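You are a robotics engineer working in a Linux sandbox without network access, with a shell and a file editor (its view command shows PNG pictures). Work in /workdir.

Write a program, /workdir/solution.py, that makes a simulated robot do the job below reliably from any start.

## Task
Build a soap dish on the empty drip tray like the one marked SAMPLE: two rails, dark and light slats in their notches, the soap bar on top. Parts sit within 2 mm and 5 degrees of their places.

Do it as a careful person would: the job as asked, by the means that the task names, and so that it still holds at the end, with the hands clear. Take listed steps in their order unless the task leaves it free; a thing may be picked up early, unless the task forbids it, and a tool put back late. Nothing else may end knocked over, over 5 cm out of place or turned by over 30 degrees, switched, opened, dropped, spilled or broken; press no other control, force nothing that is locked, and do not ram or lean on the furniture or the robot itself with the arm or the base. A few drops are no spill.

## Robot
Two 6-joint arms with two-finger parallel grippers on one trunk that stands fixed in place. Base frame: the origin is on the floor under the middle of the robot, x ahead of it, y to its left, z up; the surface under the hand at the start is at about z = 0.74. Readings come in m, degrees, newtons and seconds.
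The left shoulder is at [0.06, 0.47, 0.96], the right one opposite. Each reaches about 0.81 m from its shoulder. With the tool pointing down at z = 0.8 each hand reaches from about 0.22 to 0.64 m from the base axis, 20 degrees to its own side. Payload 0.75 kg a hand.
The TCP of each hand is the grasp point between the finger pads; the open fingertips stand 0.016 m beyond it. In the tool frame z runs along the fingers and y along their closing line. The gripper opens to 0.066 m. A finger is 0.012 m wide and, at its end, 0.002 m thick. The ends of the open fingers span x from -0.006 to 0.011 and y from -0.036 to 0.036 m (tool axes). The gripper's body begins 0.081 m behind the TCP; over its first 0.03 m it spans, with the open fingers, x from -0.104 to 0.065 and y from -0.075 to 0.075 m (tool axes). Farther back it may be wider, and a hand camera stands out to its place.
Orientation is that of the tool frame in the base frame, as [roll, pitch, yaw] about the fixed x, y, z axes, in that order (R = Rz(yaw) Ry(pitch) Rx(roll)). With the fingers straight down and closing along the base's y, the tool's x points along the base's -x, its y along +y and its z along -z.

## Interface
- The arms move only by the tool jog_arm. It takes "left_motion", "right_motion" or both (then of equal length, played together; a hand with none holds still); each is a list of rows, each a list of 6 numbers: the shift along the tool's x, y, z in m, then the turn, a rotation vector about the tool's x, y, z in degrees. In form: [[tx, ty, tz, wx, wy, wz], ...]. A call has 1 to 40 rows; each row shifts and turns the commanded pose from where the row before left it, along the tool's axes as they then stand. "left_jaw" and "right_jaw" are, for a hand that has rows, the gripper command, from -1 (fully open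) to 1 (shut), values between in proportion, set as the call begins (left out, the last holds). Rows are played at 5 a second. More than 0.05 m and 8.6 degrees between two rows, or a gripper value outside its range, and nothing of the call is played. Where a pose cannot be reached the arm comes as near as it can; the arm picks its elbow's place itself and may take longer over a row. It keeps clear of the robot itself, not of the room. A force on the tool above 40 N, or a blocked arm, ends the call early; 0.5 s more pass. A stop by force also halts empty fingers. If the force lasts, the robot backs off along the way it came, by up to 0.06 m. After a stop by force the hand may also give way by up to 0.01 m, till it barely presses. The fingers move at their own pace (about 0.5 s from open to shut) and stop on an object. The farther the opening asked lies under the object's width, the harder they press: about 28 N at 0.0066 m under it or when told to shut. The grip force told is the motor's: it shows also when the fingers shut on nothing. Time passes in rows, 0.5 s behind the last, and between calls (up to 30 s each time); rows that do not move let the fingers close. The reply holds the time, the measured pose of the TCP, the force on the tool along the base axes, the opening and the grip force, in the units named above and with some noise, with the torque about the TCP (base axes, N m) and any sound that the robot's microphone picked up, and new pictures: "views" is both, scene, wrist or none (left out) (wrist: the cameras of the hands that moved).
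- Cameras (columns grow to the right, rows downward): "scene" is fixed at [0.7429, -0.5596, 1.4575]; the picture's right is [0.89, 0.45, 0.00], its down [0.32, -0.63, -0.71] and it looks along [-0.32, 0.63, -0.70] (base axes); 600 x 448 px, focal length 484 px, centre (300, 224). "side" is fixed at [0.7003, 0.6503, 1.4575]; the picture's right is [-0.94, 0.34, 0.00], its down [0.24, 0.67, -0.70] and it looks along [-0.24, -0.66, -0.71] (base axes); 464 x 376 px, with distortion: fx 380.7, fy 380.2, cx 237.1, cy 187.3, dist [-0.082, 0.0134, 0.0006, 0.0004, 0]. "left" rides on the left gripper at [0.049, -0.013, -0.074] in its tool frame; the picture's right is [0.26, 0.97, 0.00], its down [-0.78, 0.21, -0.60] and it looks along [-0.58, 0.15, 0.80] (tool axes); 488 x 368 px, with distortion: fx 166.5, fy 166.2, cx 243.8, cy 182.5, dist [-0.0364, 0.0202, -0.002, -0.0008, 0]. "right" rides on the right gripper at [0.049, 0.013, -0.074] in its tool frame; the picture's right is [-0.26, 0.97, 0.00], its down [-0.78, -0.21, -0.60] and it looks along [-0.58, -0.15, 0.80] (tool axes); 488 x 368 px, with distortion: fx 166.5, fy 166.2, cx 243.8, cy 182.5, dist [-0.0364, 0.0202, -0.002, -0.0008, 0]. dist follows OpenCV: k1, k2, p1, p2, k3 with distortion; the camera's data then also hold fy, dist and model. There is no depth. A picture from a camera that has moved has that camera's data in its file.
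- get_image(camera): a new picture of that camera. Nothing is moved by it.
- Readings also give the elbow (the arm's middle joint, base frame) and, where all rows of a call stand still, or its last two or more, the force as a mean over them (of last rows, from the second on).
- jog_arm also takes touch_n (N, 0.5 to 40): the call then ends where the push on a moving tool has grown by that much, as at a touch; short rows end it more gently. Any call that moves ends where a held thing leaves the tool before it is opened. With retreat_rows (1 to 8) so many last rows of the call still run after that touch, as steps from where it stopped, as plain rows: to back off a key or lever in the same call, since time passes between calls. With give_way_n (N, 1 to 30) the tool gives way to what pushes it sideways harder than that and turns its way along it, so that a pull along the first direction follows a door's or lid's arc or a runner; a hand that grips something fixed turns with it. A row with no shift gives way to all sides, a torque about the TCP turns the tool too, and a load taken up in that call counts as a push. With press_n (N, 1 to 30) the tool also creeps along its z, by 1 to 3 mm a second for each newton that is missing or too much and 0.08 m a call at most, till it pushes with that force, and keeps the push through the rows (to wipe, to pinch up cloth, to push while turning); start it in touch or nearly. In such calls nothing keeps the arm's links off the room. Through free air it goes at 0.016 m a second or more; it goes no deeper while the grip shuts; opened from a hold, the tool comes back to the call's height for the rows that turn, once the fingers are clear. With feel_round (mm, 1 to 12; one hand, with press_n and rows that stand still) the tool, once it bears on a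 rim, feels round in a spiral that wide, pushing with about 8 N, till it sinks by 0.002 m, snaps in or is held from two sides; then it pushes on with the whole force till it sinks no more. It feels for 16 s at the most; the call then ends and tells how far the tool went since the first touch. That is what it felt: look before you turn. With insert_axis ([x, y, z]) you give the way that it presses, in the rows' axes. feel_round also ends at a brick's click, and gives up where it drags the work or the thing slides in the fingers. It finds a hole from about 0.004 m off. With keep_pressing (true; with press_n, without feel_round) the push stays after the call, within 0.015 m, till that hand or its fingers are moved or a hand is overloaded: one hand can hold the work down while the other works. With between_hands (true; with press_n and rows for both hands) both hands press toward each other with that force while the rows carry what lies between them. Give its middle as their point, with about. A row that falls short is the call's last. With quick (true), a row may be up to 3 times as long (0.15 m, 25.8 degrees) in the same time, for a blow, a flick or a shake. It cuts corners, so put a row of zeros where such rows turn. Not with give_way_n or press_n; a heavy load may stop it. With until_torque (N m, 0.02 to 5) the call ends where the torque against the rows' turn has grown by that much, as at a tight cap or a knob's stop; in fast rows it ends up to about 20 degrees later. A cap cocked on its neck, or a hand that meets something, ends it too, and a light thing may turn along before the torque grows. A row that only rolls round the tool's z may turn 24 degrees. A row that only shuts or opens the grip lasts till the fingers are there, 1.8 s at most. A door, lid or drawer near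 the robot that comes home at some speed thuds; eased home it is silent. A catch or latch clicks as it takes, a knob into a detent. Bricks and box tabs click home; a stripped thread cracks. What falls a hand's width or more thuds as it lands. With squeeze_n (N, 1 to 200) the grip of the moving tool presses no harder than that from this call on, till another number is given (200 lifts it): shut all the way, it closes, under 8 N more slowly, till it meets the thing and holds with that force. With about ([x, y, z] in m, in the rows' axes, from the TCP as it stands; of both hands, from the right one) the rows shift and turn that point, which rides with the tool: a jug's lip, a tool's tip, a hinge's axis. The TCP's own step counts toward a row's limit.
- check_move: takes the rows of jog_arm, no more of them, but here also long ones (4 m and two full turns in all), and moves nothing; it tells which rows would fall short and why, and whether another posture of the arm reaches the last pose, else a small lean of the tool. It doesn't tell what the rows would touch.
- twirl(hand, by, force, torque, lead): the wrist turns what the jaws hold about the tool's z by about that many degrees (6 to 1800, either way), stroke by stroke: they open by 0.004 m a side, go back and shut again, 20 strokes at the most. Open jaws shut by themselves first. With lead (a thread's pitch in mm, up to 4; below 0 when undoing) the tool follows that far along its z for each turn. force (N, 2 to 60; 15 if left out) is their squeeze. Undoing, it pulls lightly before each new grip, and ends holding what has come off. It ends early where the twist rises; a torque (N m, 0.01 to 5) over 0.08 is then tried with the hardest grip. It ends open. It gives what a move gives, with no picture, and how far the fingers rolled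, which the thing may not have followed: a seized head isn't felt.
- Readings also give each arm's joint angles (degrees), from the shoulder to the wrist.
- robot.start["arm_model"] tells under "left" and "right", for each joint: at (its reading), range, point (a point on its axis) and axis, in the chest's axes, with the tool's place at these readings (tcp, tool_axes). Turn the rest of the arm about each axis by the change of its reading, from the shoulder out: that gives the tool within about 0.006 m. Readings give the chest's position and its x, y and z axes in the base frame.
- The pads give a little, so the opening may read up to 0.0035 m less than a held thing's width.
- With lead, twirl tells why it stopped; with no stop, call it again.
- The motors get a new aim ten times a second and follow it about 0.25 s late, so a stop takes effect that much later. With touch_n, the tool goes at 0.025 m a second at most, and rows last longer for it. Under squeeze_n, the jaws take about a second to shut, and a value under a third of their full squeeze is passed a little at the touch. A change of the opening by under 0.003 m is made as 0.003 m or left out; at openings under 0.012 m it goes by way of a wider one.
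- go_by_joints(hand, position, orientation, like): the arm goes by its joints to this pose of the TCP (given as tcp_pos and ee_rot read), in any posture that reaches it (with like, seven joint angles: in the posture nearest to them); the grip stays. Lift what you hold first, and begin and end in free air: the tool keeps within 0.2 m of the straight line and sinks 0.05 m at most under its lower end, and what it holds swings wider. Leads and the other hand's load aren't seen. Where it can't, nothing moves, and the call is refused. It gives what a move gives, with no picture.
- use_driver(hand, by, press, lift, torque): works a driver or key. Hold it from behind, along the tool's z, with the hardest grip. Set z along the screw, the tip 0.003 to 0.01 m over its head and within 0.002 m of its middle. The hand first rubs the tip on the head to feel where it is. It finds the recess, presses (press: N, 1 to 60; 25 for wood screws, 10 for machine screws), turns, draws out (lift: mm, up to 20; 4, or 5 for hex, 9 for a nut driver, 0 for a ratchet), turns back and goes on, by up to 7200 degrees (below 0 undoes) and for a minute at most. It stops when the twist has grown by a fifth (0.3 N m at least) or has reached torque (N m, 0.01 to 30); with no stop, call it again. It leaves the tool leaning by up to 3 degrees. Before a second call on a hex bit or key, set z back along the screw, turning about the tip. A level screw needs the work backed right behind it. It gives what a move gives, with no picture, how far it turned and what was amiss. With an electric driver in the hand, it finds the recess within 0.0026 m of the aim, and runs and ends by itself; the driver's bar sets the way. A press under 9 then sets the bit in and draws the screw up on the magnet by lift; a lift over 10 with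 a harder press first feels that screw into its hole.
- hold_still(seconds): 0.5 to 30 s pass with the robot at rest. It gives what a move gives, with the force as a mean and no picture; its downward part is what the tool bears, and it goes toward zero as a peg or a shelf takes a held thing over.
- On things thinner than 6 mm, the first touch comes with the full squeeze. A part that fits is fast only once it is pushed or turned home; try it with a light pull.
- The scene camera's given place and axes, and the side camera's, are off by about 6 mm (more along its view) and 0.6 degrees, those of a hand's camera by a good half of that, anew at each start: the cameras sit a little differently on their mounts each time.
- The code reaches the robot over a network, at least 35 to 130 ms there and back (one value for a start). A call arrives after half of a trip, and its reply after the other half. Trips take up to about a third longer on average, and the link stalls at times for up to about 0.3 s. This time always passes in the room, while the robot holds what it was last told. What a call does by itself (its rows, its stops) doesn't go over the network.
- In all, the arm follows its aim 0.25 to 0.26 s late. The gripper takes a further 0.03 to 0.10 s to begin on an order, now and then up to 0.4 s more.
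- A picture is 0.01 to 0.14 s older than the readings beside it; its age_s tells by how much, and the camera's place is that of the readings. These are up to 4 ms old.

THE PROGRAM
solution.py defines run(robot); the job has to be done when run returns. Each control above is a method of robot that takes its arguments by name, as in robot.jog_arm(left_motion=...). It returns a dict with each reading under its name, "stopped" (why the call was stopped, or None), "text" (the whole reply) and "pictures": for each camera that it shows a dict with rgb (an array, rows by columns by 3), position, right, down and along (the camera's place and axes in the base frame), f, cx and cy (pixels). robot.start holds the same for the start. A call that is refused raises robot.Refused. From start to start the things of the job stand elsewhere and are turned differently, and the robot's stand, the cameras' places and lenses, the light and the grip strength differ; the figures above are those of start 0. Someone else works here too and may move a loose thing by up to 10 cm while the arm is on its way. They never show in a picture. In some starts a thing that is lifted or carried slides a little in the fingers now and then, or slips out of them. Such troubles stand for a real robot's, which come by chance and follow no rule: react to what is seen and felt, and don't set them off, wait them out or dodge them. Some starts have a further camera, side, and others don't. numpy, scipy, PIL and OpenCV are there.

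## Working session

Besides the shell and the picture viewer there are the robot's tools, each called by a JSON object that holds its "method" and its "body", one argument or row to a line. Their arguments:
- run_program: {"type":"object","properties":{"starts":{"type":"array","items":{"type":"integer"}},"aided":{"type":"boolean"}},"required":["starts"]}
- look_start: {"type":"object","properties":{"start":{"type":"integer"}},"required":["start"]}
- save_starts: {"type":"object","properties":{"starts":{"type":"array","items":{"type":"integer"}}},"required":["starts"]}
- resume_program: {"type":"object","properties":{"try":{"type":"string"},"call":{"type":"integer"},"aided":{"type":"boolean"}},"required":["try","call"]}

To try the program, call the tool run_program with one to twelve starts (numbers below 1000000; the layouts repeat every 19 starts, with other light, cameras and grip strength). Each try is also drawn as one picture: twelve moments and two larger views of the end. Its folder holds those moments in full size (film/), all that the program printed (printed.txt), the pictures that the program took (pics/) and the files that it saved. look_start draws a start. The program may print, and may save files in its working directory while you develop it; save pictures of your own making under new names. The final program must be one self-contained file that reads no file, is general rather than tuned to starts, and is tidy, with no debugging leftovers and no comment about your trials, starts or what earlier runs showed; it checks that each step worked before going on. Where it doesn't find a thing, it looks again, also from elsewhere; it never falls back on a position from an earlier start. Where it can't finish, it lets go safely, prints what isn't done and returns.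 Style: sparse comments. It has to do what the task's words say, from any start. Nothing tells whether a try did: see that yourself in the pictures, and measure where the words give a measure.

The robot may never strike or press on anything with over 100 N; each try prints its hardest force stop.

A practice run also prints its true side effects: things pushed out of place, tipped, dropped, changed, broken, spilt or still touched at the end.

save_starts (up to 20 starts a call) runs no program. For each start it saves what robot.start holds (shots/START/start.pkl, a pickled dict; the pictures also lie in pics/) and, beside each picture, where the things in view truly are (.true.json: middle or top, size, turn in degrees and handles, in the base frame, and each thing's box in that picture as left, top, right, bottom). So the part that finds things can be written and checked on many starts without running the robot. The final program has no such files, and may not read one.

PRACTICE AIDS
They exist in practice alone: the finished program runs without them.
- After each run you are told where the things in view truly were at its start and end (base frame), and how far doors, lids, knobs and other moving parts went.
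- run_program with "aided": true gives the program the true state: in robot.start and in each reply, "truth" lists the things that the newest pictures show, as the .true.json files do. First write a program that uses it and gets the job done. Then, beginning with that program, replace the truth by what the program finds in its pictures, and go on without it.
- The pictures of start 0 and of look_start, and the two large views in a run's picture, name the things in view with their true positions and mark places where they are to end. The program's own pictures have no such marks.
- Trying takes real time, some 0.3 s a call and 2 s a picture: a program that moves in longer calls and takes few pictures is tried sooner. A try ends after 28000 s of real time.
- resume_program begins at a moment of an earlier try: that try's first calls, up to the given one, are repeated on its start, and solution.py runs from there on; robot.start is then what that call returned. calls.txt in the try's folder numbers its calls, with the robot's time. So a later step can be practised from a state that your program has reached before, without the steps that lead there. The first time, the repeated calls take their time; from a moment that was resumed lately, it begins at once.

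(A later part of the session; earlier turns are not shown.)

```bash
cd /workdir; cat src/h_job.py
```

```text
# ---------------------------------------------------------------- the job

LOOSE = spread(5, 5, 5, 4, 4, 4)
ON_TABLE = spread(1e3, 1e3, 0.5, 0.5, 0.3, 1e3)
IN_FINGERS = spread(2.5, 0.5, 2, 0.7, 4, 0.7)
SLID = spread(10, 0.5, 4, 0.7, 15, 0.7)
RESTING = spread(4, 4, 0.3, 0.3, 0.3, 2)
SNUG = spread(1, 1, 1.5, 1.5, 1.5, 0.7)
ASKEW = spread(2, 2, 2.5, 10, 3, 1.5)
# How far (mm) the lower edge of a tipped part stands off its place when the part is midway in the gap.
MIDWAY = {RAIL: 0.5, SLAT: 1.2}
# How far (mm) a part that has dropped into its gap still stands above its place: at once, and after many strokes.
HOME = {RAIL: (2.3, 5.5), SLAT: (1.7, 2.6)}
# Ways to slide a part over its place: mm along it, mm across it, degrees round it.
STROKES = [[(0, -4, 0), (0, -1, 0)], [(3, -1, 0)], [(-3, -1, 0)], [(0, 3, 0), (0, -4, 0), (0, -1, 0)], [(4.5, -1, 0)], [(-4.5, -1, 0)],
           [(0, 0, 2), (0, 0, -2), (0, 0, 0)]]
# Spots to look at, from the tray: ahead, toward the hand's side, and the bearing to look from.
SWEEP = [(0.09, 0.16, 15), (-0.02, 0.16, 20), (-0.13, 0.16, 20), (-0.24, 0.14, 25)]
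WIDER = [(-0.3, 0.02, 0), (-0.15, 0.0, -20), (-0.3, 0.27, 0), (-0.12, 0.29, -15), (0.07, 0.28, -10), (0.1, 0.05, -10)]


class Job:
    def __init__(self, robot):
        self.robot = robot
        self.hands = [Hand(robot, name) for name in SIDE]
        self.world = World(self.hands)
        self.busy = None
        self.surveyed = self.upset = self.disturbed = False
        self.postures = (0,)

    # ------------------------------------------------------------ moving

    def travel(self, hand, goal, opening=None):
        if self.busy not in (None, hand):
            self.park(self.busy)
        self.busy = hand
        if hand.adrift:
            hand.anchor()
        points = hand_points(max(hand.gap, opening or 0))
        if hand.load:
            points = np.concatenate([points, apply(inv(hand.hold), hand.load.skeleton)])
        unknown = 55 * MM if self.surveyed and self.world.missing() else 0
        floor = TABLE_TOP._replace(pose=raised(TABLE_TOP.pose, unknown))
        hand.follow(route(hand, goal, points, [floor, *self.world.boxes(hand.load)]), opening, rest=2)

    def park(self, hand):
        self.travel(hand, shift(0.29, 0.4 * hand.side, 0.98) @ facing(np.pi, 0))
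        self.busy = None

    def looks(self, hand, shots):
        """Views of targets, each given as for `viewpoint`; those that the hand cannot get to are left out."""
        for shot in shots:
            with suppress(NoWay):
                self.travel(hand, viewpoint(self.world, hand, *shot), OPEN)
                yield hand.look()

    # ------------------------------------------------------------ looking

    def overviews(self):
        """Views of the whole table: the first ones, new ones with the arms out of the way, then the hands' own."""
        fixed = [name for name in self.robot.start["pictures"] if name not in SIDE]
        yield [View(self.robot.start["pictures"][name]) for name in fixed]
        for hand in self.hands:
            self.park(hand)
        yield [View(self.robot.get_image(camera=name)["pictures"][name]) for name in fixed]
        for hand, x in product(self.hands, (0.55, 0.7)):
            yield self.looks(hand, [(np.array([x, 0.03 * hand.side, TABLE]), 0, 0, 0.28, 44 * DEG)])

    def survey(self):
        world = self.world
        for views in self.overviews():
            for view in views:
                world.note_overview(view)
            if world.tray is not None and world.sample:
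                break
        else:
            raise Trouble("the empty tray and the sample cannot both be found")
        trace("world")
        self.park(self.hands[1])
        for hand in self.hands:
            self.calibrate(hand)
            for bearing in (-10, 20, -35):
                if not world.pattern:
                    for view in self.looks(hand, [(world.sample.pose[:3, 3], bearing * DEG, 0, 0.15, 44 * DEG)]):
                        world.read_sample(view)
            for view in self.sweep(hand, SWEEP):
                trace("sweep", hand, view)
                world.note_bottles(view)
                world.note_parts(view)
        trace("world")
        if not world.pattern:
            raise Trouble("the sample's slats cannot be told apart")
        world.weed()
        self.surveyed = True

    def sweep(self, hand, spots):
        x, y = self.world.tray[:2, 3]
        return self.looks(hand, [(np.array([x + ahead, y + aside * hand.side, TABLE]), bearing * DEG, 0, 0.19, 44 * DEG)
                                 for ahead, aside, bearing in spots])

    def rummage(self, hand, spot):
        """Looks at a spot from three sides, for parts on the table and for such as lie on other things."""
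        views = []
        for view in self.looks(hand, [(spot, bearing * DEG, 0, 0.14, 33 * DEG) for bearing in (5, -45, 45)]):
            if np.linalg.norm(spot - self.world.tray[:3, 3]) < 0.12:
                self.see_tray(hand, view)
            views.append(view)
            self.world.note_parts(view, self.postures)
            yield
        if len(views) > 1:
            self.world.note_strays(views, spot)
            yield

    def lookouts(self):
        """The steps of a search: where the part was lost, the tray, then the whole table."""
        hands = sorted(self.hands, key=lambda hand: hand is not self.busy)
        for lost in self.world.ghosts[-1:]:
            near = self.world.tray if apart(lost, self.world.tray) < 0.08 else lost
            yield from self.rummage(hands[0], np.r_[near[:2, 3], TABLE + 10 * MM])
        yield from self.rummage(hands[self.world.setbacks % 2 == 0], self.world.tray[:3, 3])
        for spots, hand in product((SWEEP, WIDER), hands):
            for view in self.sweep(hand, spots):
                trace("sweep", None, view)
                yield self.world.note_parts(view, self.postures)

    def search(self):
        for _ in self.lookouts():
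            if not self.world.missing(CERTAIN):
                break
        self.world.weed()
        trace("world")
        if self.world.missing():
            self.postures = range(4)
            raise Trouble(f"a {' and a '.join(self.world.missing())} part cannot be found")

    def see_tray(self, hand, view, afar=0):
        """Corrects the arm's readings and the view's pose by the tray and what is fitted into it."""
        world = self.world
        fitted = [seat for seat in world.seated if seat.kind != "soap"]
        others = [part.body for part in world.parts if not part.seat or part.shape is SOAP]
        fit = None if afar else align(view, EMPTY_TRAY + fitted, world.tray, spread(2, 2, 2, 0.7, 0.7, 0.7), others)
        if not fit or fit.agree < 0.65:
            rough = spread(6, 6, 4, 2, 2, 2) * max(afar, 1)
            fit = fit_tray(view, EMPTY_TRAY + fitted, world.tray, rough, others, inv(world.tray) @ view.pose)
        trace("see", hand, view)
        if fit.agree > 0.65:
            hand.learn(view, fit, world.tray, spread(0.2, 0.2, 0.2, 0.12, 0.12, 0.12))
            view.pose = world.tray @ inv(fit.pose) @ view.pose
        trace("tray", hand, view, fit)
        return fit.agree > 0.65

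    def calibrate(self, hand):
        good, middle = 0, self.world.tray[:3, 3]
        for view in self.looks(hand, [(middle, bearing * DEG, spin * DEG, 0.13)
                                      for bearing, spin in ((-15, 0), (-45, 35), (40, -15), (-25, 30), (20, 20), (0, -20))]):
            if not good:
                view.blocked[:] = 0
                hand.mount = find_mount(view, hand.mount, hand.gap)
                trace("mount", hand, hand.gap, hand.mount[:3, 3] / MM)
                hand.place(view)
            good += self.see_tray(hand, view, 1 if good else 1.8)
            if good == 3:
                break
        if not good:
            raise Trouble(f"the {hand.name} hand's camera does not find the tray")

    def see_part(self, hand, part, sigma):
        """Measures a part from just above; one that lies on the table also tells the hand its height and tilt."""
        view, flat, others = hand.look(), part.on_table, self.world.around(part)
        if not flat and apart(part.pose, self.world.tray) < 0.08:
            self.see_tray(hand, view)
            hand.place(view)
        fit = locate(view, part.model, part.pose, sigma if flat else np.maximum(sigma, ASKEW), others)
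        trace("held", hand, view, fit, part)
        if fit.agree < 0.4:
            if not any(other.load for other in self.hands):
                self.lose(part, part.pose)
            raise Trouble(f"the {part.kind} part is not where it was seen")
        part.pose, part.merit = fit.pose, max(part.merit, CERTAIN)
        if flat:
            fit = align(view, part.model, fit.pose, LOOSE, others, reach=2)
            pose = hand.learn(view, fit, on_table(*fit.pose[:2, 3], heading(fit.pose), part.half[2]), ON_TABLE) @ fit.pose
            part.pose = on_table(*pose[:2, 3], heading(pose), part.half[2])

    def see_held(self, hand, tray=False):
        """Measures how the load sits in the fingers; they fix all but its slide and its pitch."""
        view, part = hand.look(), hand.load
        part.pose = hand.pose @ inv(hand.hold)
        if tray and not self.see_tray(hand, view) and self.world.setbacks < 3:
            self.disturbed = True
            raise Trouble("the dish is not as it was left")
        tool, pivot, others = view.pose @ inv(hand.mount), shift(*apply(hand.hold, TIP)), self.world.around(part)
        guess = tool @ inv(squared(hand.hold))
        fit = align(view, part.model, guess, IN_FINGERS, others, pivot, reach=8)
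        if fit.agree < 0.65:
            if not hand.holds():
                raise Trouble(f"the {part.kind} part has left the fingers")
            slid = locate(view, part.model, guess, SLID, others, pivot, 2500)
            fit = slid if slid.agree > fit.agree + 0.1 else fit
        trace("held", hand, view, fit, part)
        hand.hold = inv(fit.pose if fit.agree > 0.35 else guess) @ tool
        part.pose = hand.pose @ inv(hand.hold)

    def check_seat(self, views, part):
        """A part that the views show out of its place counts as loose again."""
        place, others = part.pose, self.world.around(part)
        fit = fit_views(views, part.model, place, RESTING if part.shape is SOAP else SNUG, others)
        trace("seat", self.busy, views[-1], fit, part)
        if fit.agree < 0.8:
            rival = max((fit_views(views, part.model, raised(place, 2 * MM) @ turn("x", roll * DEG), ASKEW, others, 900)
                         for roll in (-22, 0, 22)), key=lambda fit: fit.agree)
            fit = rival if rival.agree > fit.agree + 0.13 else fit
            trace("seat", self.busy, views[-1], fit, part)
        if fit.agree < 0.55:
            self.lose(part, place, fallen=True)
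            trace("UNSEATED, lost", None, part.kind)
        elif not in_place(part, log(inv(place) @ fit.pose)):
            part.lay(fit.pose)
            part.seat, part.misses = None, part.misses + 1
            trace("UNSEATED", None, part.kind)

    def inspect(self, hand):
        """Checks the parts on top, and those under them too if the dish as a whole looks wrong."""
        views, sound, middle = [], False, raised(self.world.tray, 10 * MM)[:3, 3]
        for view in self.looks(hand, [(middle, bearing * DEG, 0, 0.085) for bearing in (-40, 35)]):
            sound |= self.see_tray(hand, view)
            views.append(view)
        if not views:
            raise Trouble("the dish cannot be inspected")
        for _ in range(1 if sound else 3):
            for part in self.world.exposed():
                self.check_seat(views, part)
        self.disturbed = False

    # ------------------------------------------------------------ handling

    def close_on(self, hand, part, hold, stance):
        """Steers the fingers round a part by their camera and shuts them; `stance` gives the pose to go by."""
        self.travel(hand, stance(part.pose) @ shift(z=40 * MM) @ hold, part.opening)
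        self.see_part(hand, part, spread(7, 4, 2, 0.7, 0.7, 3) if part.on_table else LOOSE)
        hand.settle(stance(part.pose) @ shift(z=15 * MM) @ hold, (3, 2, 3), step=8 * MM)
        self.see_part(hand, part, spread(2, 2, 1.5, 0.5, 0.5, 1))
        hand.settle(stance(part.pose) @ hold, (1.8, 1.8, 1.2))
        trace("down", hand, part.pose @ hold)
        hand.grip(0)
        trace("shut", hand, part.pose @ hold)
        if abs(hand.gap + 1 * MM - 2 * part.half[1]) > 3 * MM + 0.08 * part.half[1]:
            hand.grip(max(part.opening, min(hand.gap + 8 * MM, OPEN)))
            if not any(other.load for other in self.hands):
                self.lose(part, part.pose, fallen=True)
            raise Trouble(f"the fingers missed the {part.kind} part")
        hand.load, hand.hold = part, inv(stance(part.pose)) @ hand.pose

    def pick(self, move):
        hand, part = move.hand, move.part
        part.face(move.start)
        part.moves += 1
        self.disturbed |= not part.on_table
        self.close_on(hand, part, move.hold, levelled)
        hand.go(raised(hand.pose, 30 * MM), step=10 * MM)
        self.see_held(hand)

    def release(self, hand):
        boxes = [part.box for part in self.world.parts if part.shape is hand.load.shape and part is not hand.load]
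        roomy = [more for more in (10 * MM, 13 * MM) if clearance(both_fingers(FINGER, hand.gap + more), [hand.pose], boxes) > 3 * MM]
        hand.grip(min(hand.gap + max(roomy, default=8 * MM), OPEN))
        hand.load = hand.hold = None
        hand.go(raised(hand.pose, 12 * MM), raised(hand.pose, 35 * MM), step=8 * MM)

    def put_down(self, hand):
        """A part that hangs askew in the fingers meets the table with one end, which turns it level."""
        part, settings = hand.load, all_settings(self.world, hand.load.kind)
        for most in np.array([42, 34, 20]) * DEG:
            _, goal = resting_place(self.world, settings, hand, part, squared(hand.hold, most))
            if goal is not None:
                break
        else:
            raise Trouble(f"there is no room for the {part.kind} part")
        trace("stage", hand, goal)
        askew = 1.5 * part.half[0] * max(lean_of(hand.hold) - most, 0)
        self.travel(hand, raised(goal, 25 * MM + askew) @ squared(hand.hold, most))
        self.see_held(hand)
        hold = squared(hand.hold, most)
        hand.settle(raised(goal, 6 * MM + askew) @ hold, (4, 4, 2), step=8 * MM)
        hand.go(raised(goal, -2.5 * MM) @ hold)
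        part.pose = on_table(*(hand.pose @ inv(hold))[:2, 3], heading(goal), part.half[2])
        hand.ease()
        self.release(hand)

    def hand_over(self, giver):
        """The other hand takes a toppled part from the side, which turns it by a quarter."""
        part, taker = giver.load, next(hand for hand in self.hands if hand is not giver)
        place, quarter, hold = meeting(self.world, giver, taker, part)
        trace("meeting", giver, place[:3, 3] / MM, heading(place) / DEG, roll_of(place) / DEG)
        self.travel(giver, place @ giver.hold)
        self.see_held(giver)
        giver.ease()
        self.busy, quarters = taker, part.quarters
        part.pose = part.pose @ turn("x", quarter * np.pi / 2) @ turn("z", np.pi)
        part.quarters = (quarter - quarters) % 4
        try:
            self.close_on(taker, part, hold, lambda pose: pose)
        except Trouble:
            part.quarters = quarters
            raise
        giver.grip(min(giver.gap + 20 * MM, OPEN))
        giver.load, self.busy = None, giver
        giver.go(giver.pose @ shift(z=-50 * MM), step=10 * MM)
        self.park(giver)
        self.see_held(taker)
        return taker

    def offset(self, setting, x, y, z, yaw=0.0):
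        """The tool's pose with its load that far (mm, degrees) from the place; y leads away from the lower edge."""
        shape, sign = SHAPES[setting.seat.kind], np.sign(setting.roll)
        lead = SOAP.half[2] * min(abs(setting.roll), 10.5 * DEG) if shape is SOAP else MIDWAY[shape] * MM
        return (setting.goal @ shift(x * MM, (y * MM + lead) * sign, z * MM) @ turn("z", yaw * DEG * sign)
                @ tipped(shape, setting.roll) @ setting.hand.hold)

    def offset_now(self, setting):
        tip = [apply(inv(setting.goal) @ tool, TIP) for tool in (setting.hand.pose, self.offset(setting, 0, 0, 0))]
        return (tip[0] - tip[1]) / MM * [1, np.sign(setting.roll), 1]

    def check_hold(self, setting):
        hand, shape = setting.hand, setting.hand.load.shape
        along, _, height = apply(hand.hold, TIP) - [setting.along, 0, shape.half[2] - DEPTH[shape]]
        pitch = lean_of(hand.hold) - setting.lean
        if abs(along) > 5.5 * MM or not -4 * MM < height < 5 * MM or abs(pitch) > 9 * DEG:
            raise Trouble(f"the {hand.load.kind} part has slid in the fingers")

    def hover(self, setting, x, y, z):
        hand = setting.hand
        self.check_hold(setting)
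        self.travel(hand, self.offset(setting, x, y, z + 18))
        self.see_held(hand, tray=True)
        self.check_hold(setting)
        trace("refit", hand, setting.roll / DEG, as_held(setting).roll / DEG)
        setting, self.disturbed = as_held(setting), True
        hand.settle(self.offset(setting, x, y, z + 3), (2.5, 2.5, 2.5), step=6 * MM)
        self.see_held(hand, tray=True)
        hand.settle(self.offset(setting, x, y, z), (2, 1.5, 2))
        return setting

    def slide_home(self, setting):
        """The part's lower edge is set down in the gap; pressed lightly, it slides to and fro till it drops."""
        hand = setting.hand
        hand.go(self.offset(setting, 0, 3, 5), step=2 * MM)
        trace("step", hand, self, setting)
        x, y, z = self.offset_now(setting)
        for count, stroke in enumerate(STROKES):
            for depth, way in ((4, [(x, y, 0), *stroke]), (3, None)):
                hand.go(*(self.offset(setting, x, y, z - depth, yaw) for x, y, yaw in way or [(x, y - 0.5, 0)]), step=1.5 * MM)
                trace("step", hand, self, setting)
                x, y, z = self.offset_now(setting)
                if z > HOME[hand.load.shape][count >= 3] or abs(y) > 3.5:
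                    break
            else:
                return True
        return False

    def work_in(self, setting):
        hand = setting.hand
        for _ in range(3):
            if self.slide_home(self.hover(setting, 0, 3, 13)):
                hand.ease()
                return self.release(hand)
            hand.go(raised(hand.pose, 20 * MM))
        raise Trouble(f"the {hand.load.kind} part does not go into its place")

    def set_soap(self, setting):
        """The fingers first open just so far that the bar settles flat and midway between them."""
        hand, setting = setting.hand, self.hover(setting, 0, 0, 4)
        for allowed in np.arange(0.5, 1.3, 0.1):
            hand.settle(self.offset(setting, 0, 0, 1.5), (allowed - 0.1, allowed - 0.1, 1.2), tries=6)
            self.see_held(hand, tray=True)
            trace("step", hand, self, setting)
            x, y, z = self.offset_now(setting)
            if np.hypot(x, y) < allowed and z < 3:
                break
        hand.grip(hand.gap + 3.2 * MM)
        trace("probe", hand, "loosened %.1f" % (hand.gap / MM), hand.load)
        self.release(hand)

    def carry_out(self, move):
        hand, part, setting = move.hand, move.part, move.setting
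        trace("move", hand, move)
        turn_over = part.quarters and part.on_table
        self.pick(move)
        if not setting:
            return self.put_down(self.hand_over(hand) if turn_over else hand)
        (self.set_soap if part.shape is SOAP else self.work_in)(setting)
        part.pose, part.seat = setting.goal, setting.seat
        self.inspect(hand)
        if part in self.world.parts and part.seat:
            self.world.setbacks = 0

    # ------------------------------------------------------------ the whole

    def lose(self, part, where, fallen=False):
        self.world.forget(part)
        self.world.ghosts.append(where)
        self.disturbed |= apart(where, self.world.tray) < 0.15
        if fallen:
            self.postures = range(4)

    def back_off(self):
        """After a trouble: finds out whether the load is still held, and gets clear."""
        for hand in self.hands:
            if hand.load and not hand.holds():
                self.lose(hand.load, hand.pose, fallen=True)
                hand.load = None
        hand = self.busy
        with suppress(Trouble):
            if hand and any(other.load and other is not hand for other in self.hands):
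                hand.go(hand.pose @ shift(z=-40 * MM), opening=hand.gap + 5 * MM, step=10 * MM)
            elif hand and (hand.adrift or hand.pose[2, 3] < TABLE + 0.06):
                hand.go(raised(hand.pose, 25 * MM), step=8 * MM)
        self.upset = False

    def step(self):
        """Does what comes next; true once the dish is complete."""
        world = self.world
        holder = next((hand for hand in self.hands if hand.load), None)
        if self.upset:
            self.back_off()
        elif not self.surveyed:
            self.survey()
        elif holder:
            self.put_down(holder)
        elif world.missing():
            self.search()
        elif self.disturbed:
            self.inspect(self.busy or self.hands[0])
        elif world.open_seats():
            self.carry_out(choose(world, self.busy))
        else:
            return True
        return False

    def build(self):
        for _ in range(90):
            try:
                if self.step():
                    return
            except Trouble:
                trace("TROUBLE", None, sys.exc_info()[1])
                self.upset = True
                self.world.setbacks += 1
                if self.world.setbacks > 8:
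                    raise
            trace("state")
        raise Trouble("the parts do not stay in their places")

    def withdraw(self):
        """Lays down what is still held and takes the hands away."""
        for hand in self.hands:
            for _ in range(2):
                with suppress(Trouble):
                    if hand.load:
                        self.back_off()
                    if hand.load:
                        self.put_down(hand)
            if hand.load:
                with suppress(Trouble):
                    hand.play([raised(hand.aim, -0.2)], touch_n=10)
                with suppress(Trouble):
                    self.release(hand)
        with suppress(Trouble):
            self.back_off()
            if self.busy:
                self.park(self.busy)

    def undone(self):
        if not self.world.pattern:
            return "the whole dish"
        left = Counter(seat.kind for seats in self.world.empty_seats() for seat in seats)
        return ", ".join(f"{count} x {kind}" for kind, count in left.items()) or "the last check"


def run(robot):
    job = Job(robot)
    try:
        job.build()
        print("The soap dish is built.")
    except Exception as trouble:
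        print(f"Stopped because {trouble}. Not done: {job.undone()}.")
    job.withdraw()
```

```bash
cd /workdir; cat src/c_arm.py src/g_plan.py
```

```text
# ---------------------------------------------------------------- hands

class Trouble(Exception):
    """A step did not work out."""


class NoWay(Trouble):
    """An arm has no clear way to its goal."""


OPEN = 66 * MM
# The readings' errors: six joint offsets, then the shift and turn of the arm's base against the tray.
ERROR_SPREAD = np.r_[np.array([1.0, 0.3, 0.3, 2.5, 1.5, 3.0]) * DEG, np.array([15, 15, 2]) * MM, 1.0 * DEG]
ERROR_DRIFT = np.r_[np.array([0.02, 0.02, 0.02, 0.08, 0.08, 0.08]) * DEG, np.array([0.3, 0.3, 0.15]) * MM, 0.01 * DEG]
# What the model of the soft joints leaves open: a shift of the command, and six sags and six frictions.
TRIM_SPREAD = np.r_[np.full(3, 1.5 * MM), np.full(6, 0.15 * DEG), np.array([0.04, 0.12, 0.06, 0.04, 0.04, 0.04]) * DEG]
TRIM_DRIFT = np.r_[np.full(3, 0.2 * MM), np.array([2, 5, 4, 4, 4, 4, 1, 3, 1.5, 1, 1, 1]) * 0.01 * DEG]
REVERSAL = np.array([0.02, 0.08, 0.15, 0.05, 0.1, 0.1]) * DEG


def reachable(q):
    return bool((q >= Q_MIN).all() and (q <= Q_MAX).all())


def lag(q, way):
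    """How far each joint's command has to lead it: against gravity, and against friction in the way that it goes."""
    upper, fore = np.sin(q[1] + BEND), np.sin(q[1] + q[2])
    sag = np.array([0, -0.83 * upper - 1.09 * fore, -0.22 * fore, 0, 0, 0])
    return (sag + way * np.array([0.15, 0.71 + 0.58 * upper, 0.31, 0.13, 0.17, 0.14])) * DEG


def kalman(state, doubt, miss, noise, rounds=1):
    """The state and its covariance after a measurement, given as a function of the state that ought to be zero."""
    new = state
    for _ in range(rounds):
        left = miss(new)
        J = np.stack([(miss(new + d) - left) / 1e-6 for d in np.eye(len(state)) * 1e-6], 1)
        gain = doubt @ J.T @ np.linalg.inv(J @ doubt @ J.T + noise)
        new = state - gain @ (left + J @ (state - new))
    return new, doubt - gain @ J @ doubt


def between(a, b, share):
    """The pose that far along the straight way from a to b."""
    return a @ exp(log(inv(a) @ b) * share)


class Hand:
    """One arm, moved in true poses: the errors of its readings are learnt from pictures of the tray."""

    def __init__(self, robot, name):
        self.robot, self.name, self.side = robot, name, SIDE[name]
        self.error, self.doubt = np.zeros(10), np.diag(ERROR_SPREAD ** 2)
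        self.take(robot.start)
        self.aim = self.learnt_at = self.read
        self.mount = inv(self.read) @ View(robot.start["pictures"][name]).given
        self.trim, self.trim_doubt, self.way = np.zeros(15), np.diag(TRIM_SPREAD ** 2), np.ones(6)
        self.load = self.hold = None
        self.adrift = True

    def take(self, reply):
        reading = {key[len(self.name) + 1:]: value for key, value in reply.items() if key.startswith(self.name)}
        self.read = frame(Rotation.from_euler("xyz", reading["ee_rot"], degrees=True).as_matrix(), reading["tcp_pos"])
        self.q = solve(self.side, self.read)
        self.gap, self.posture = reading["finger_gap"], reading["joint angles"]

    def base(self, error):
        return shift(*shoulder(self.side)) @ frame(rot("z", error[9]), error[6:9]) @ shift(*-shoulder(self.side))

    def pose_at(self, q, error=None):
        error = self.error if error is None else error
        return self.base(error) @ forward(self.side, q + error[:6])

    @property
    def pose(self):
        return self.pose_at(self.q)

    def joints(self, pose):
        q = solve(self.side, inv(self.base(self.error)) @ pose) - self.error[:6]
        return np.r_[q[:5], wrap(q[5])]

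    def anchor(self):
        """Rows are relative, and the commanded pose is not told at the start or after a stop: this sets it outright."""
        aim = self.command(self.q, 0)
        angles = Rotation.from_matrix(aim[:3, :3]).as_euler("xyz", degrees=True)
        with suppress(self.robot.Refused):
            reply = self.robot.go_by_joints(hand=self.name, position=aim[:3, 3].tolist(), orientation=angles.tolist(), like=self.posture)
            self.take(reply)
            self.aim, self.adrift = aim, bool(reply["stopped"])
            self.trim_doubt = self.trim_doubt + np.diag(TRIM_SPREAD ** 2)

    def play(self, aims, opening=None, rest=1, step=0.04, **options):
        """Leads the commanded pose through aims, given as the arm reads them."""
        rows = []
        for aim in aims:
            way = log(inv(self.aim) @ aim)
            count = int(max(np.linalg.norm(way[:3]) / step, np.linalg.norm(way[3:]) / (8.4 * DEG))) + 1
            stops = [between(self.aim, aim, k / count) for k in range(count + 1)]
            rows += [(log(inv(a) @ b) / [1, 1, 1, DEG, DEG, DEG]).tolist() for a, b in zip(stops, stops[1:])]
            self.aim = aim
        rows += [[0.0] * 6] * rest
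        if opening is not None:
            options[self.name + "_jaw"] = float(np.clip(1 - 2 * opening / OPEN, -1, 1))
        for k in range(0, len(rows), 40):
            reply = self.robot.jog_arm(**{self.name + "_motion": rows[k:k + 40]}, **options)
            self.take(reply)
            if reply["stopped"] or "short by" in reply["text"]:
                self.aim, self.adrift = self.read, True
                trace("short", self, reply["stopped"] or [line for line in reply["text"].split("\n") if "short by" in line])
                raise Trouble(f"the {self.name} arm was {reply['stopped'] or 'at the end of its reach'}")
        return reply

    def follow(self, path, opening=None, rest=1):
        """Moves through joint angles, each joint led by its friction in the way that it goes."""
        way, furthest, aims = np.where(path[0] > self.q, 1, -1), self.q, []
        for q in [self.q, *path]:
            way = np.where((q - furthest) * way < -REVERSAL, -way, way)
            furthest = np.maximum(furthest * way, q * way) * way
            aims.append(self.command(q, way))
        self.play(aims, opening, rest)
        self.way = way

    def command(self, q, way, trim=None):
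        offset, sag, friction = np.split(self.trim if trim is None else trim, (3, 9))
        return shift(*offset) @ forward(self.side, q + lag(q, way) + sag + friction * way)

    def adapt(self):
        """Learns from where the arm has come to rest in free air."""
        def miss(trim):
            return log(inv(self.command(self.q, self.way, trim)) @ self.aim)

        if not self.adrift:
            doubt = self.trim_doubt + np.diag(TRIM_DRIFT ** 2)
            noise = np.diag(spread(0.8, 0.8, 0.8, 0.2, 0.2, 0.2) ** 2) * max(np.linalg.norm(miss(self.trim)[:3]) / (3 * MM), 1) ** 2
            self.trim, self.trim_doubt = kalman(self.trim, doubt, miss, noise)

    def go(self, *poses, opening=None, step=4 * MM, rest=1):
        """Moves straight from pose to pose; one that lies inside a thing presses on it."""
        path = []
        for start, pose in zip((self.pose, *poses), poses):
            way = log(inv(start) @ pose)
            count = int(max(np.linalg.norm(way[:3]) / step, np.linalg.norm(way[3:]) / (5 * DEG))) + 1
            path += [self.joints(between(start, pose, k / count)) for k in range(1, count + 1)]
        self.follow(path, opening, rest)

    def settle(self, pose, within=None, tries=5, step=4 * MM):
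        """Goes to a pose in free air, again till it is within these distances along the tool's level axes."""
        for _ in range(tries):
            self.go(pose, step=step)
            self.adapt()
            trace("lag", self, pose)
            level = turn("z", np.arctan2(-pose[0, 1], pose[1, 1]))
            if within is None or (abs(apply(inv(level), self.pose[:3, 3] - pose[:3, 3])) < np.array(within) * MM).all():
                break

    def ease(self):
        """Takes the push out of the arm, so that friction holds it when the fingers open."""
        self.play([self.command(self.q, 0.7 * self.way)])

    def grip(self, opening, rest=3, **options):
        self.play([], opening, rest, **options)

    def holds(self):
        self.grip(0, rest=3)
        return self.gap > 4 * MM

    def look(self):
        return self.place(View(self.play([], views="wrist")["pictures"][self.name]))

    def place(self, view):
        view.pose = self.pose @ self.mount
        view.blocked[:] = 0
        block_fingers(view, self.mount, self.gap)
        return view

    def learn(self, view, fit, truth, slack):
        """A Kalman update from a fitted thing whose pose is known but for the slack; returns how it shifts the view."""
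        seen = self.mount @ inv(view.pose) @ fit.pose
        noise = 2 * np.linalg.inv(fit.information + np.eye(6)) + np.diag(slack ** 2)
        moved = np.linalg.norm(log(inv(self.learnt_at) @ self.read) / spread(40, 40, 40, 15, 15, 25))
        doubt, self.learnt_at = self.doubt + np.diag((ERROR_DRIFT * (1 + moved)) ** 2), self.read
        self.error, self.doubt = kalman(self.error, doubt, lambda error: log(inv(self.pose_at(self.q, error) @ seen) @ truth), noise, 3)
        return self.pose @ self.mount @ inv(view.pose)


# ---------------------------------------------------------------- choosing the next move

# How far under a part's top the fingertips go.
DEPTH = {RAIL: 6.5 * MM, SLAT: 7 * MM, SOAP: 13 * MM}
# Where along a part the fingers may hold it to set it in, with what each place costs.
HOLDS = {RAIL: {-10.5 * MM: 0, -36.5 * MM: 2.5}, SLAT: {2 * MM: 0, -5 * MM: 0.8, -12 * MM: 2.5}, SOAP: {0 * MM: 0, -12 * MM: 1}}
# Where the one hand holds a toppled part, and where the other takes it over.
HANDOVER = {RAIL: (-36.5 * MM, -36.5 * MM), SLAT: (-12 * MM, -32 * MM), SOAP: (-22 * MM, -22 * MM)}
LEANS = np.array([42, 38, 33, 27]) * DEG
PICK_ROLLS = np.array([0, 5, -5, 10, -10, 15, 20, 24, 28, 32, 36]) * DEG

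Setting = namedtuple("Setting", "cost hand along lean goal roll seat")
Move = namedtuple("Move", "cost hand part start hold setting")


def inward(hand, pose):
    """The sign of the roll that tips a part's top toward the hand's shoulder."""
    return -np.sign(apply(inv(pose), shoulder(hand.side))[1])


def within_reach(hand, pose, spare=4 * MM):
    away = (pose[:3, 3] - shoulder(hand.side)) * [1, 1, 0]
    return all(reachable(hand.joints(shift(*step) @ pose)) for step in (unit(away) * spare, (0, 0, 0.04)))


def room(world, tool, part):
    """What is left between the opened hand and everything but the part, on its way down to this pose."""
    poses, boxes = (tool, raised(tool, 12 * MM), raised(tool, 30 * MM)), world.boxes(part)
    return min(clearance(both_fingers(FINGER, part.opening), poses, boxes), clearance(PALM, poses, [TABLE_TOP, *boxes]) - 6 * MM)


def best_pick(world, hand, part, pose, along, lean):
    """The cheapest grasp at that place and lean, from either end of the part; None if there is none."""
    found = []
    for start in ends(levelled(pose)):
        for roll in PICK_ROLLS * inward(hand, start):
            lowest = 1.8 * MM + 5 * MM * np.sin(lean) + part.opening / 2 * abs(np.sin(roll)) - part.half[2]
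            hold = grasp(along, max(part.half[2] - DEPTH[part.shape], lowest), lean, roll)
            if within_reach(hand, start @ hold):
                left = room(world, start @ hold, part)
                if left > (3 * MM if part.on_table else 0):
                    cost = (roll / (11 * DEG)) ** 2 * part.half[1] / min(part.half[1:]) + max(8 - left / MM, 0) * 0.4
                    found.append(Move(cost, hand, part, start, hold, None))
                    break
    return min(found, key=lambda move: move.cost, default=None)


def all_settings(world, kind):
    """All the ways to hold a part over an empty place, each with the least roll that brings it within reach."""
    shape, found = SHAPES[kind], []
    seats = next((seats for seats in world.empty_seats() if any(seat.kind == kind for seat in seats)), [])
    boxes = [box for box in world.boxes() if apart(box.pose, world.tray) > 0.07]
    neighbours = [part.box for part in world.parts if part.seat and part.shape is shape]
    points = hand_points(min(2 * shape.half[1] + 9 * MM, OPEN))
    for hand, seat, (along, penalty), lean in product(world.hands, (seat for seat in seats if seat.kind == kind), HOLDS[shape].items(), LEANS):
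        hold = grasp(along, shape.half[2] - DEPTH[shape], lean)
        for roll, goal in product(np.arange(0.1 if shape is SOAP else 10, 30, 1.5) * DEG, ends(world.tray @ seat.pose)):
            tool = goal @ tipped(shape, roll * inward(hand, goal)) @ hold
            if within_reach(hand, tool) and clearance(points, [tool], boxes) > 4 * MM:
                cost = np.interp(roll / DEG, (10, 19, 30), (0, 4.5, 22)) + penalty + 3 * abs(lean - 38 * DEG) + world.whim()
                cost += max(4 - clearance(points, [tool], neighbours) / MM, 0) * 0.5
                found.append(Setting(cost, hand, along, lean, goal, roll * inward(hand, goal), seat))
                break
    return sorted(found, key=lambda setting: setting.cost)


def as_held(setting):
    """The setting with a little more roll, if the way that the part sits in the fingers puts it out of reach."""
    hand = setting.hand
    for roll in setting.roll + np.sign(setting.roll) * np.arange(0, 4.1, 0.5) * DEG:
        if within_reach(hand, setting.goal @ tipped(hand.load.shape, roll) @ hand.hold, 2.5 * MM):
            return setting._replace(roll=roll)
    return setting


def direct_moves(world, settings, part, pose):
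    picks = {}
    for setting in settings:
        key = setting.hand, setting.along, setting.lean
        if key not in picks:
            picks[key] = best_pick(world, setting.hand, part, pose, setting.along, setting.lean)
        if picks[key]:
            yield picks[key]._replace(cost=setting.cost + picks[key].cost, setting=setting)


def resting_place(world, settings, hand, part, hold):
    """A free spot on which the hand can lay the part, with the cost of taking it on from there."""
    spots = [on_table(x, y, yaw, part.half[2]) for x in np.arange(0.3, 0.53, 0.032)
             for y in np.arange(-0.256, 0.26, 0.032) for yaw in np.array([-60, -30, 0, 30, 60]) * DEG]
    points, boxes, best = part.skeleton, world.boxes(part), (np.inf, None)
    for spot in sorted(spots, key=lambda spot: apart(spot, part.pose)):
        for goal in ends(spot):
            if within_reach(hand, goal @ hold) and clearance(points, [spot], boxes) > 25 * MM and room(world, goal @ hold, part) > 8 * MM:
                cost = min((move.cost for move in direct_moves(world, settings[:4], part, goal)), default=30)
                best = min(best, (cost, goal), key=lambda place: place[0])
                if part.quarters or not settings or cost < settings[0].cost + 1:
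                    return best
    return best


def side_move(world, settings, part):
    """Takes a part up to turn it over, or to lay it where it is easier to take on."""
    end = part.half[0] - 12 * MM
    places = HANDOVER[part.shape][:1] if part.quarters and part.on_table else (end / 2, 0, -end / 2, -end)
    moves = []
    for hand, along, lean in product(world.hands, places, np.array([0, 12, 24, 33, 42]) * DEG):
        move = best_pick(world, hand, part, part.pose, along, lean)
        if move:
            moves.append(move._replace(cost=move.cost + 2 * abs(lean - 33 * DEG) + 10 * abs(along + 5 * MM) + world.whim()))
    best = None
    for move in sorted(moves, key=lambda move: move.cost)[:4]:
        cost, spot = resting_place(world, settings, move.hand, part, squared(move.hold))
        if spot is not None and (not best or move.cost + cost + 2.5 + 3 * part.moves < best.cost):
            best = move._replace(cost=move.cost + cost + 2.5 + 3 * part.moves)
            if part.quarters or not settings or cost < settings[0].cost + 1:
                break
    return best


def choose(world, busy):
    """Parts that lie askew on the tray or on others come first, then those for the open places."""
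    kinds = {seat.kind for seat in world.open_seats()}
    strays = sorted((part for part in world.loose if not part.on_table), key=lambda part: -part.pose[2, 3])
    parts = strays[:1] or [part for part in world.loose if part.kind in kinds]
    settings = {kind: all_settings(world, kind) for kind in {part.kind for part in parts}}
    direct = len(strays) < 2 and all(part.misses < 2 for part in strays)
    moves = [move for part in parts if direct and part.kind in kinds and not part.quarters
             for move in direct_moves(world, settings[part.kind], part, part.pose)]
    least = min((options[0].cost for options in settings.values() if options), default=0)
    if min((move.cost for move in moves), default=np.inf) > least + 2.5:
        moves += filter(None, (side_move(world, settings[part.kind], part) for part in parts))
    if not moves:
        raise Trouble(f"no {' or '.join(settings)} part can be reached")
    return min(moves, key=lambda move: move.cost + 0.3 * (move.hand is not busy))


def meeting(world, giver, taker, part):
    """Where the giver holds a toppled part out, the quarter turn by which it changes hands, and the taker's grasp."""
    best = -np.inf, None
    for quarter, x, z, yaw, roll, lean in product([k for k in (1, -1) if (k - part.quarters) % 4 != 2], (0.32, 0.37, 0.42, 0.47),
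                                                  (0.13, 0.18), (70, 90, 110), (30, 45, 60), (30, 42)):
        place = on_table(x, 0, -giver.side * yaw * DEG, z) @ turn("x", -quarter * roll * DEG)
        hold = grasp(HANDOVER[part.shape][1], part.half[1] - DEPTH[part.shape], lean * DEG)
        tools = place @ giver.hold, place @ turn("x", quarter * np.pi / 2) @ turn("z", np.pi) @ hold
        joints = [hand.joints(tool @ shift(z=back)) for hand, tool in zip((giver, taker), tools) for back in (0, -0.05)]
        margin = np.minimum(joints - Q_MIN, Q_MAX - joints).min()
        if margin > best[0] and clearance(hand_points(OPEN), tools, [TABLE_TOP, *world.boxes(part)]) > 25 * MM:
            best = margin, (place, quarter, hold)
    if best[0] < 0:
        raise Trouble("the hands have no place to meet")
    return best[1]


def viewpoint(world, hand, target, bearing=0.0, spin=0.0, distance=0.115, lean=30 * DEG):
    """A pose from which the hand's camera has the target in the clear half of its picture."""
    points, boxes = hand_points(OPEN), [TABLE_TOP, *world.boxes()]
    for aside, further, more in product(np.array([0, 20, -20]) * DEG, (0, 0.04, 0.09), np.array([0, 6, -6, 12, -15, 18, -25]) * DEG):
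        way = np.arctan2(*(target - shoulder(hand.side))[1::-1]) + (bearing + aside) * hand.side
        pose = shift(*target) @ facing(way, lean + more) @ turn("z", spin * hand.side) @ shift(-0.022, 0, -distance - further)
        q = hand.joints(pose)
        if reachable(q) and q[1] < 62 * DEG and clearance(points, [pose], boxes) > 20 * MM:
            return pose
    raise NoWay(f"the {hand.name} hand cannot look there")
```

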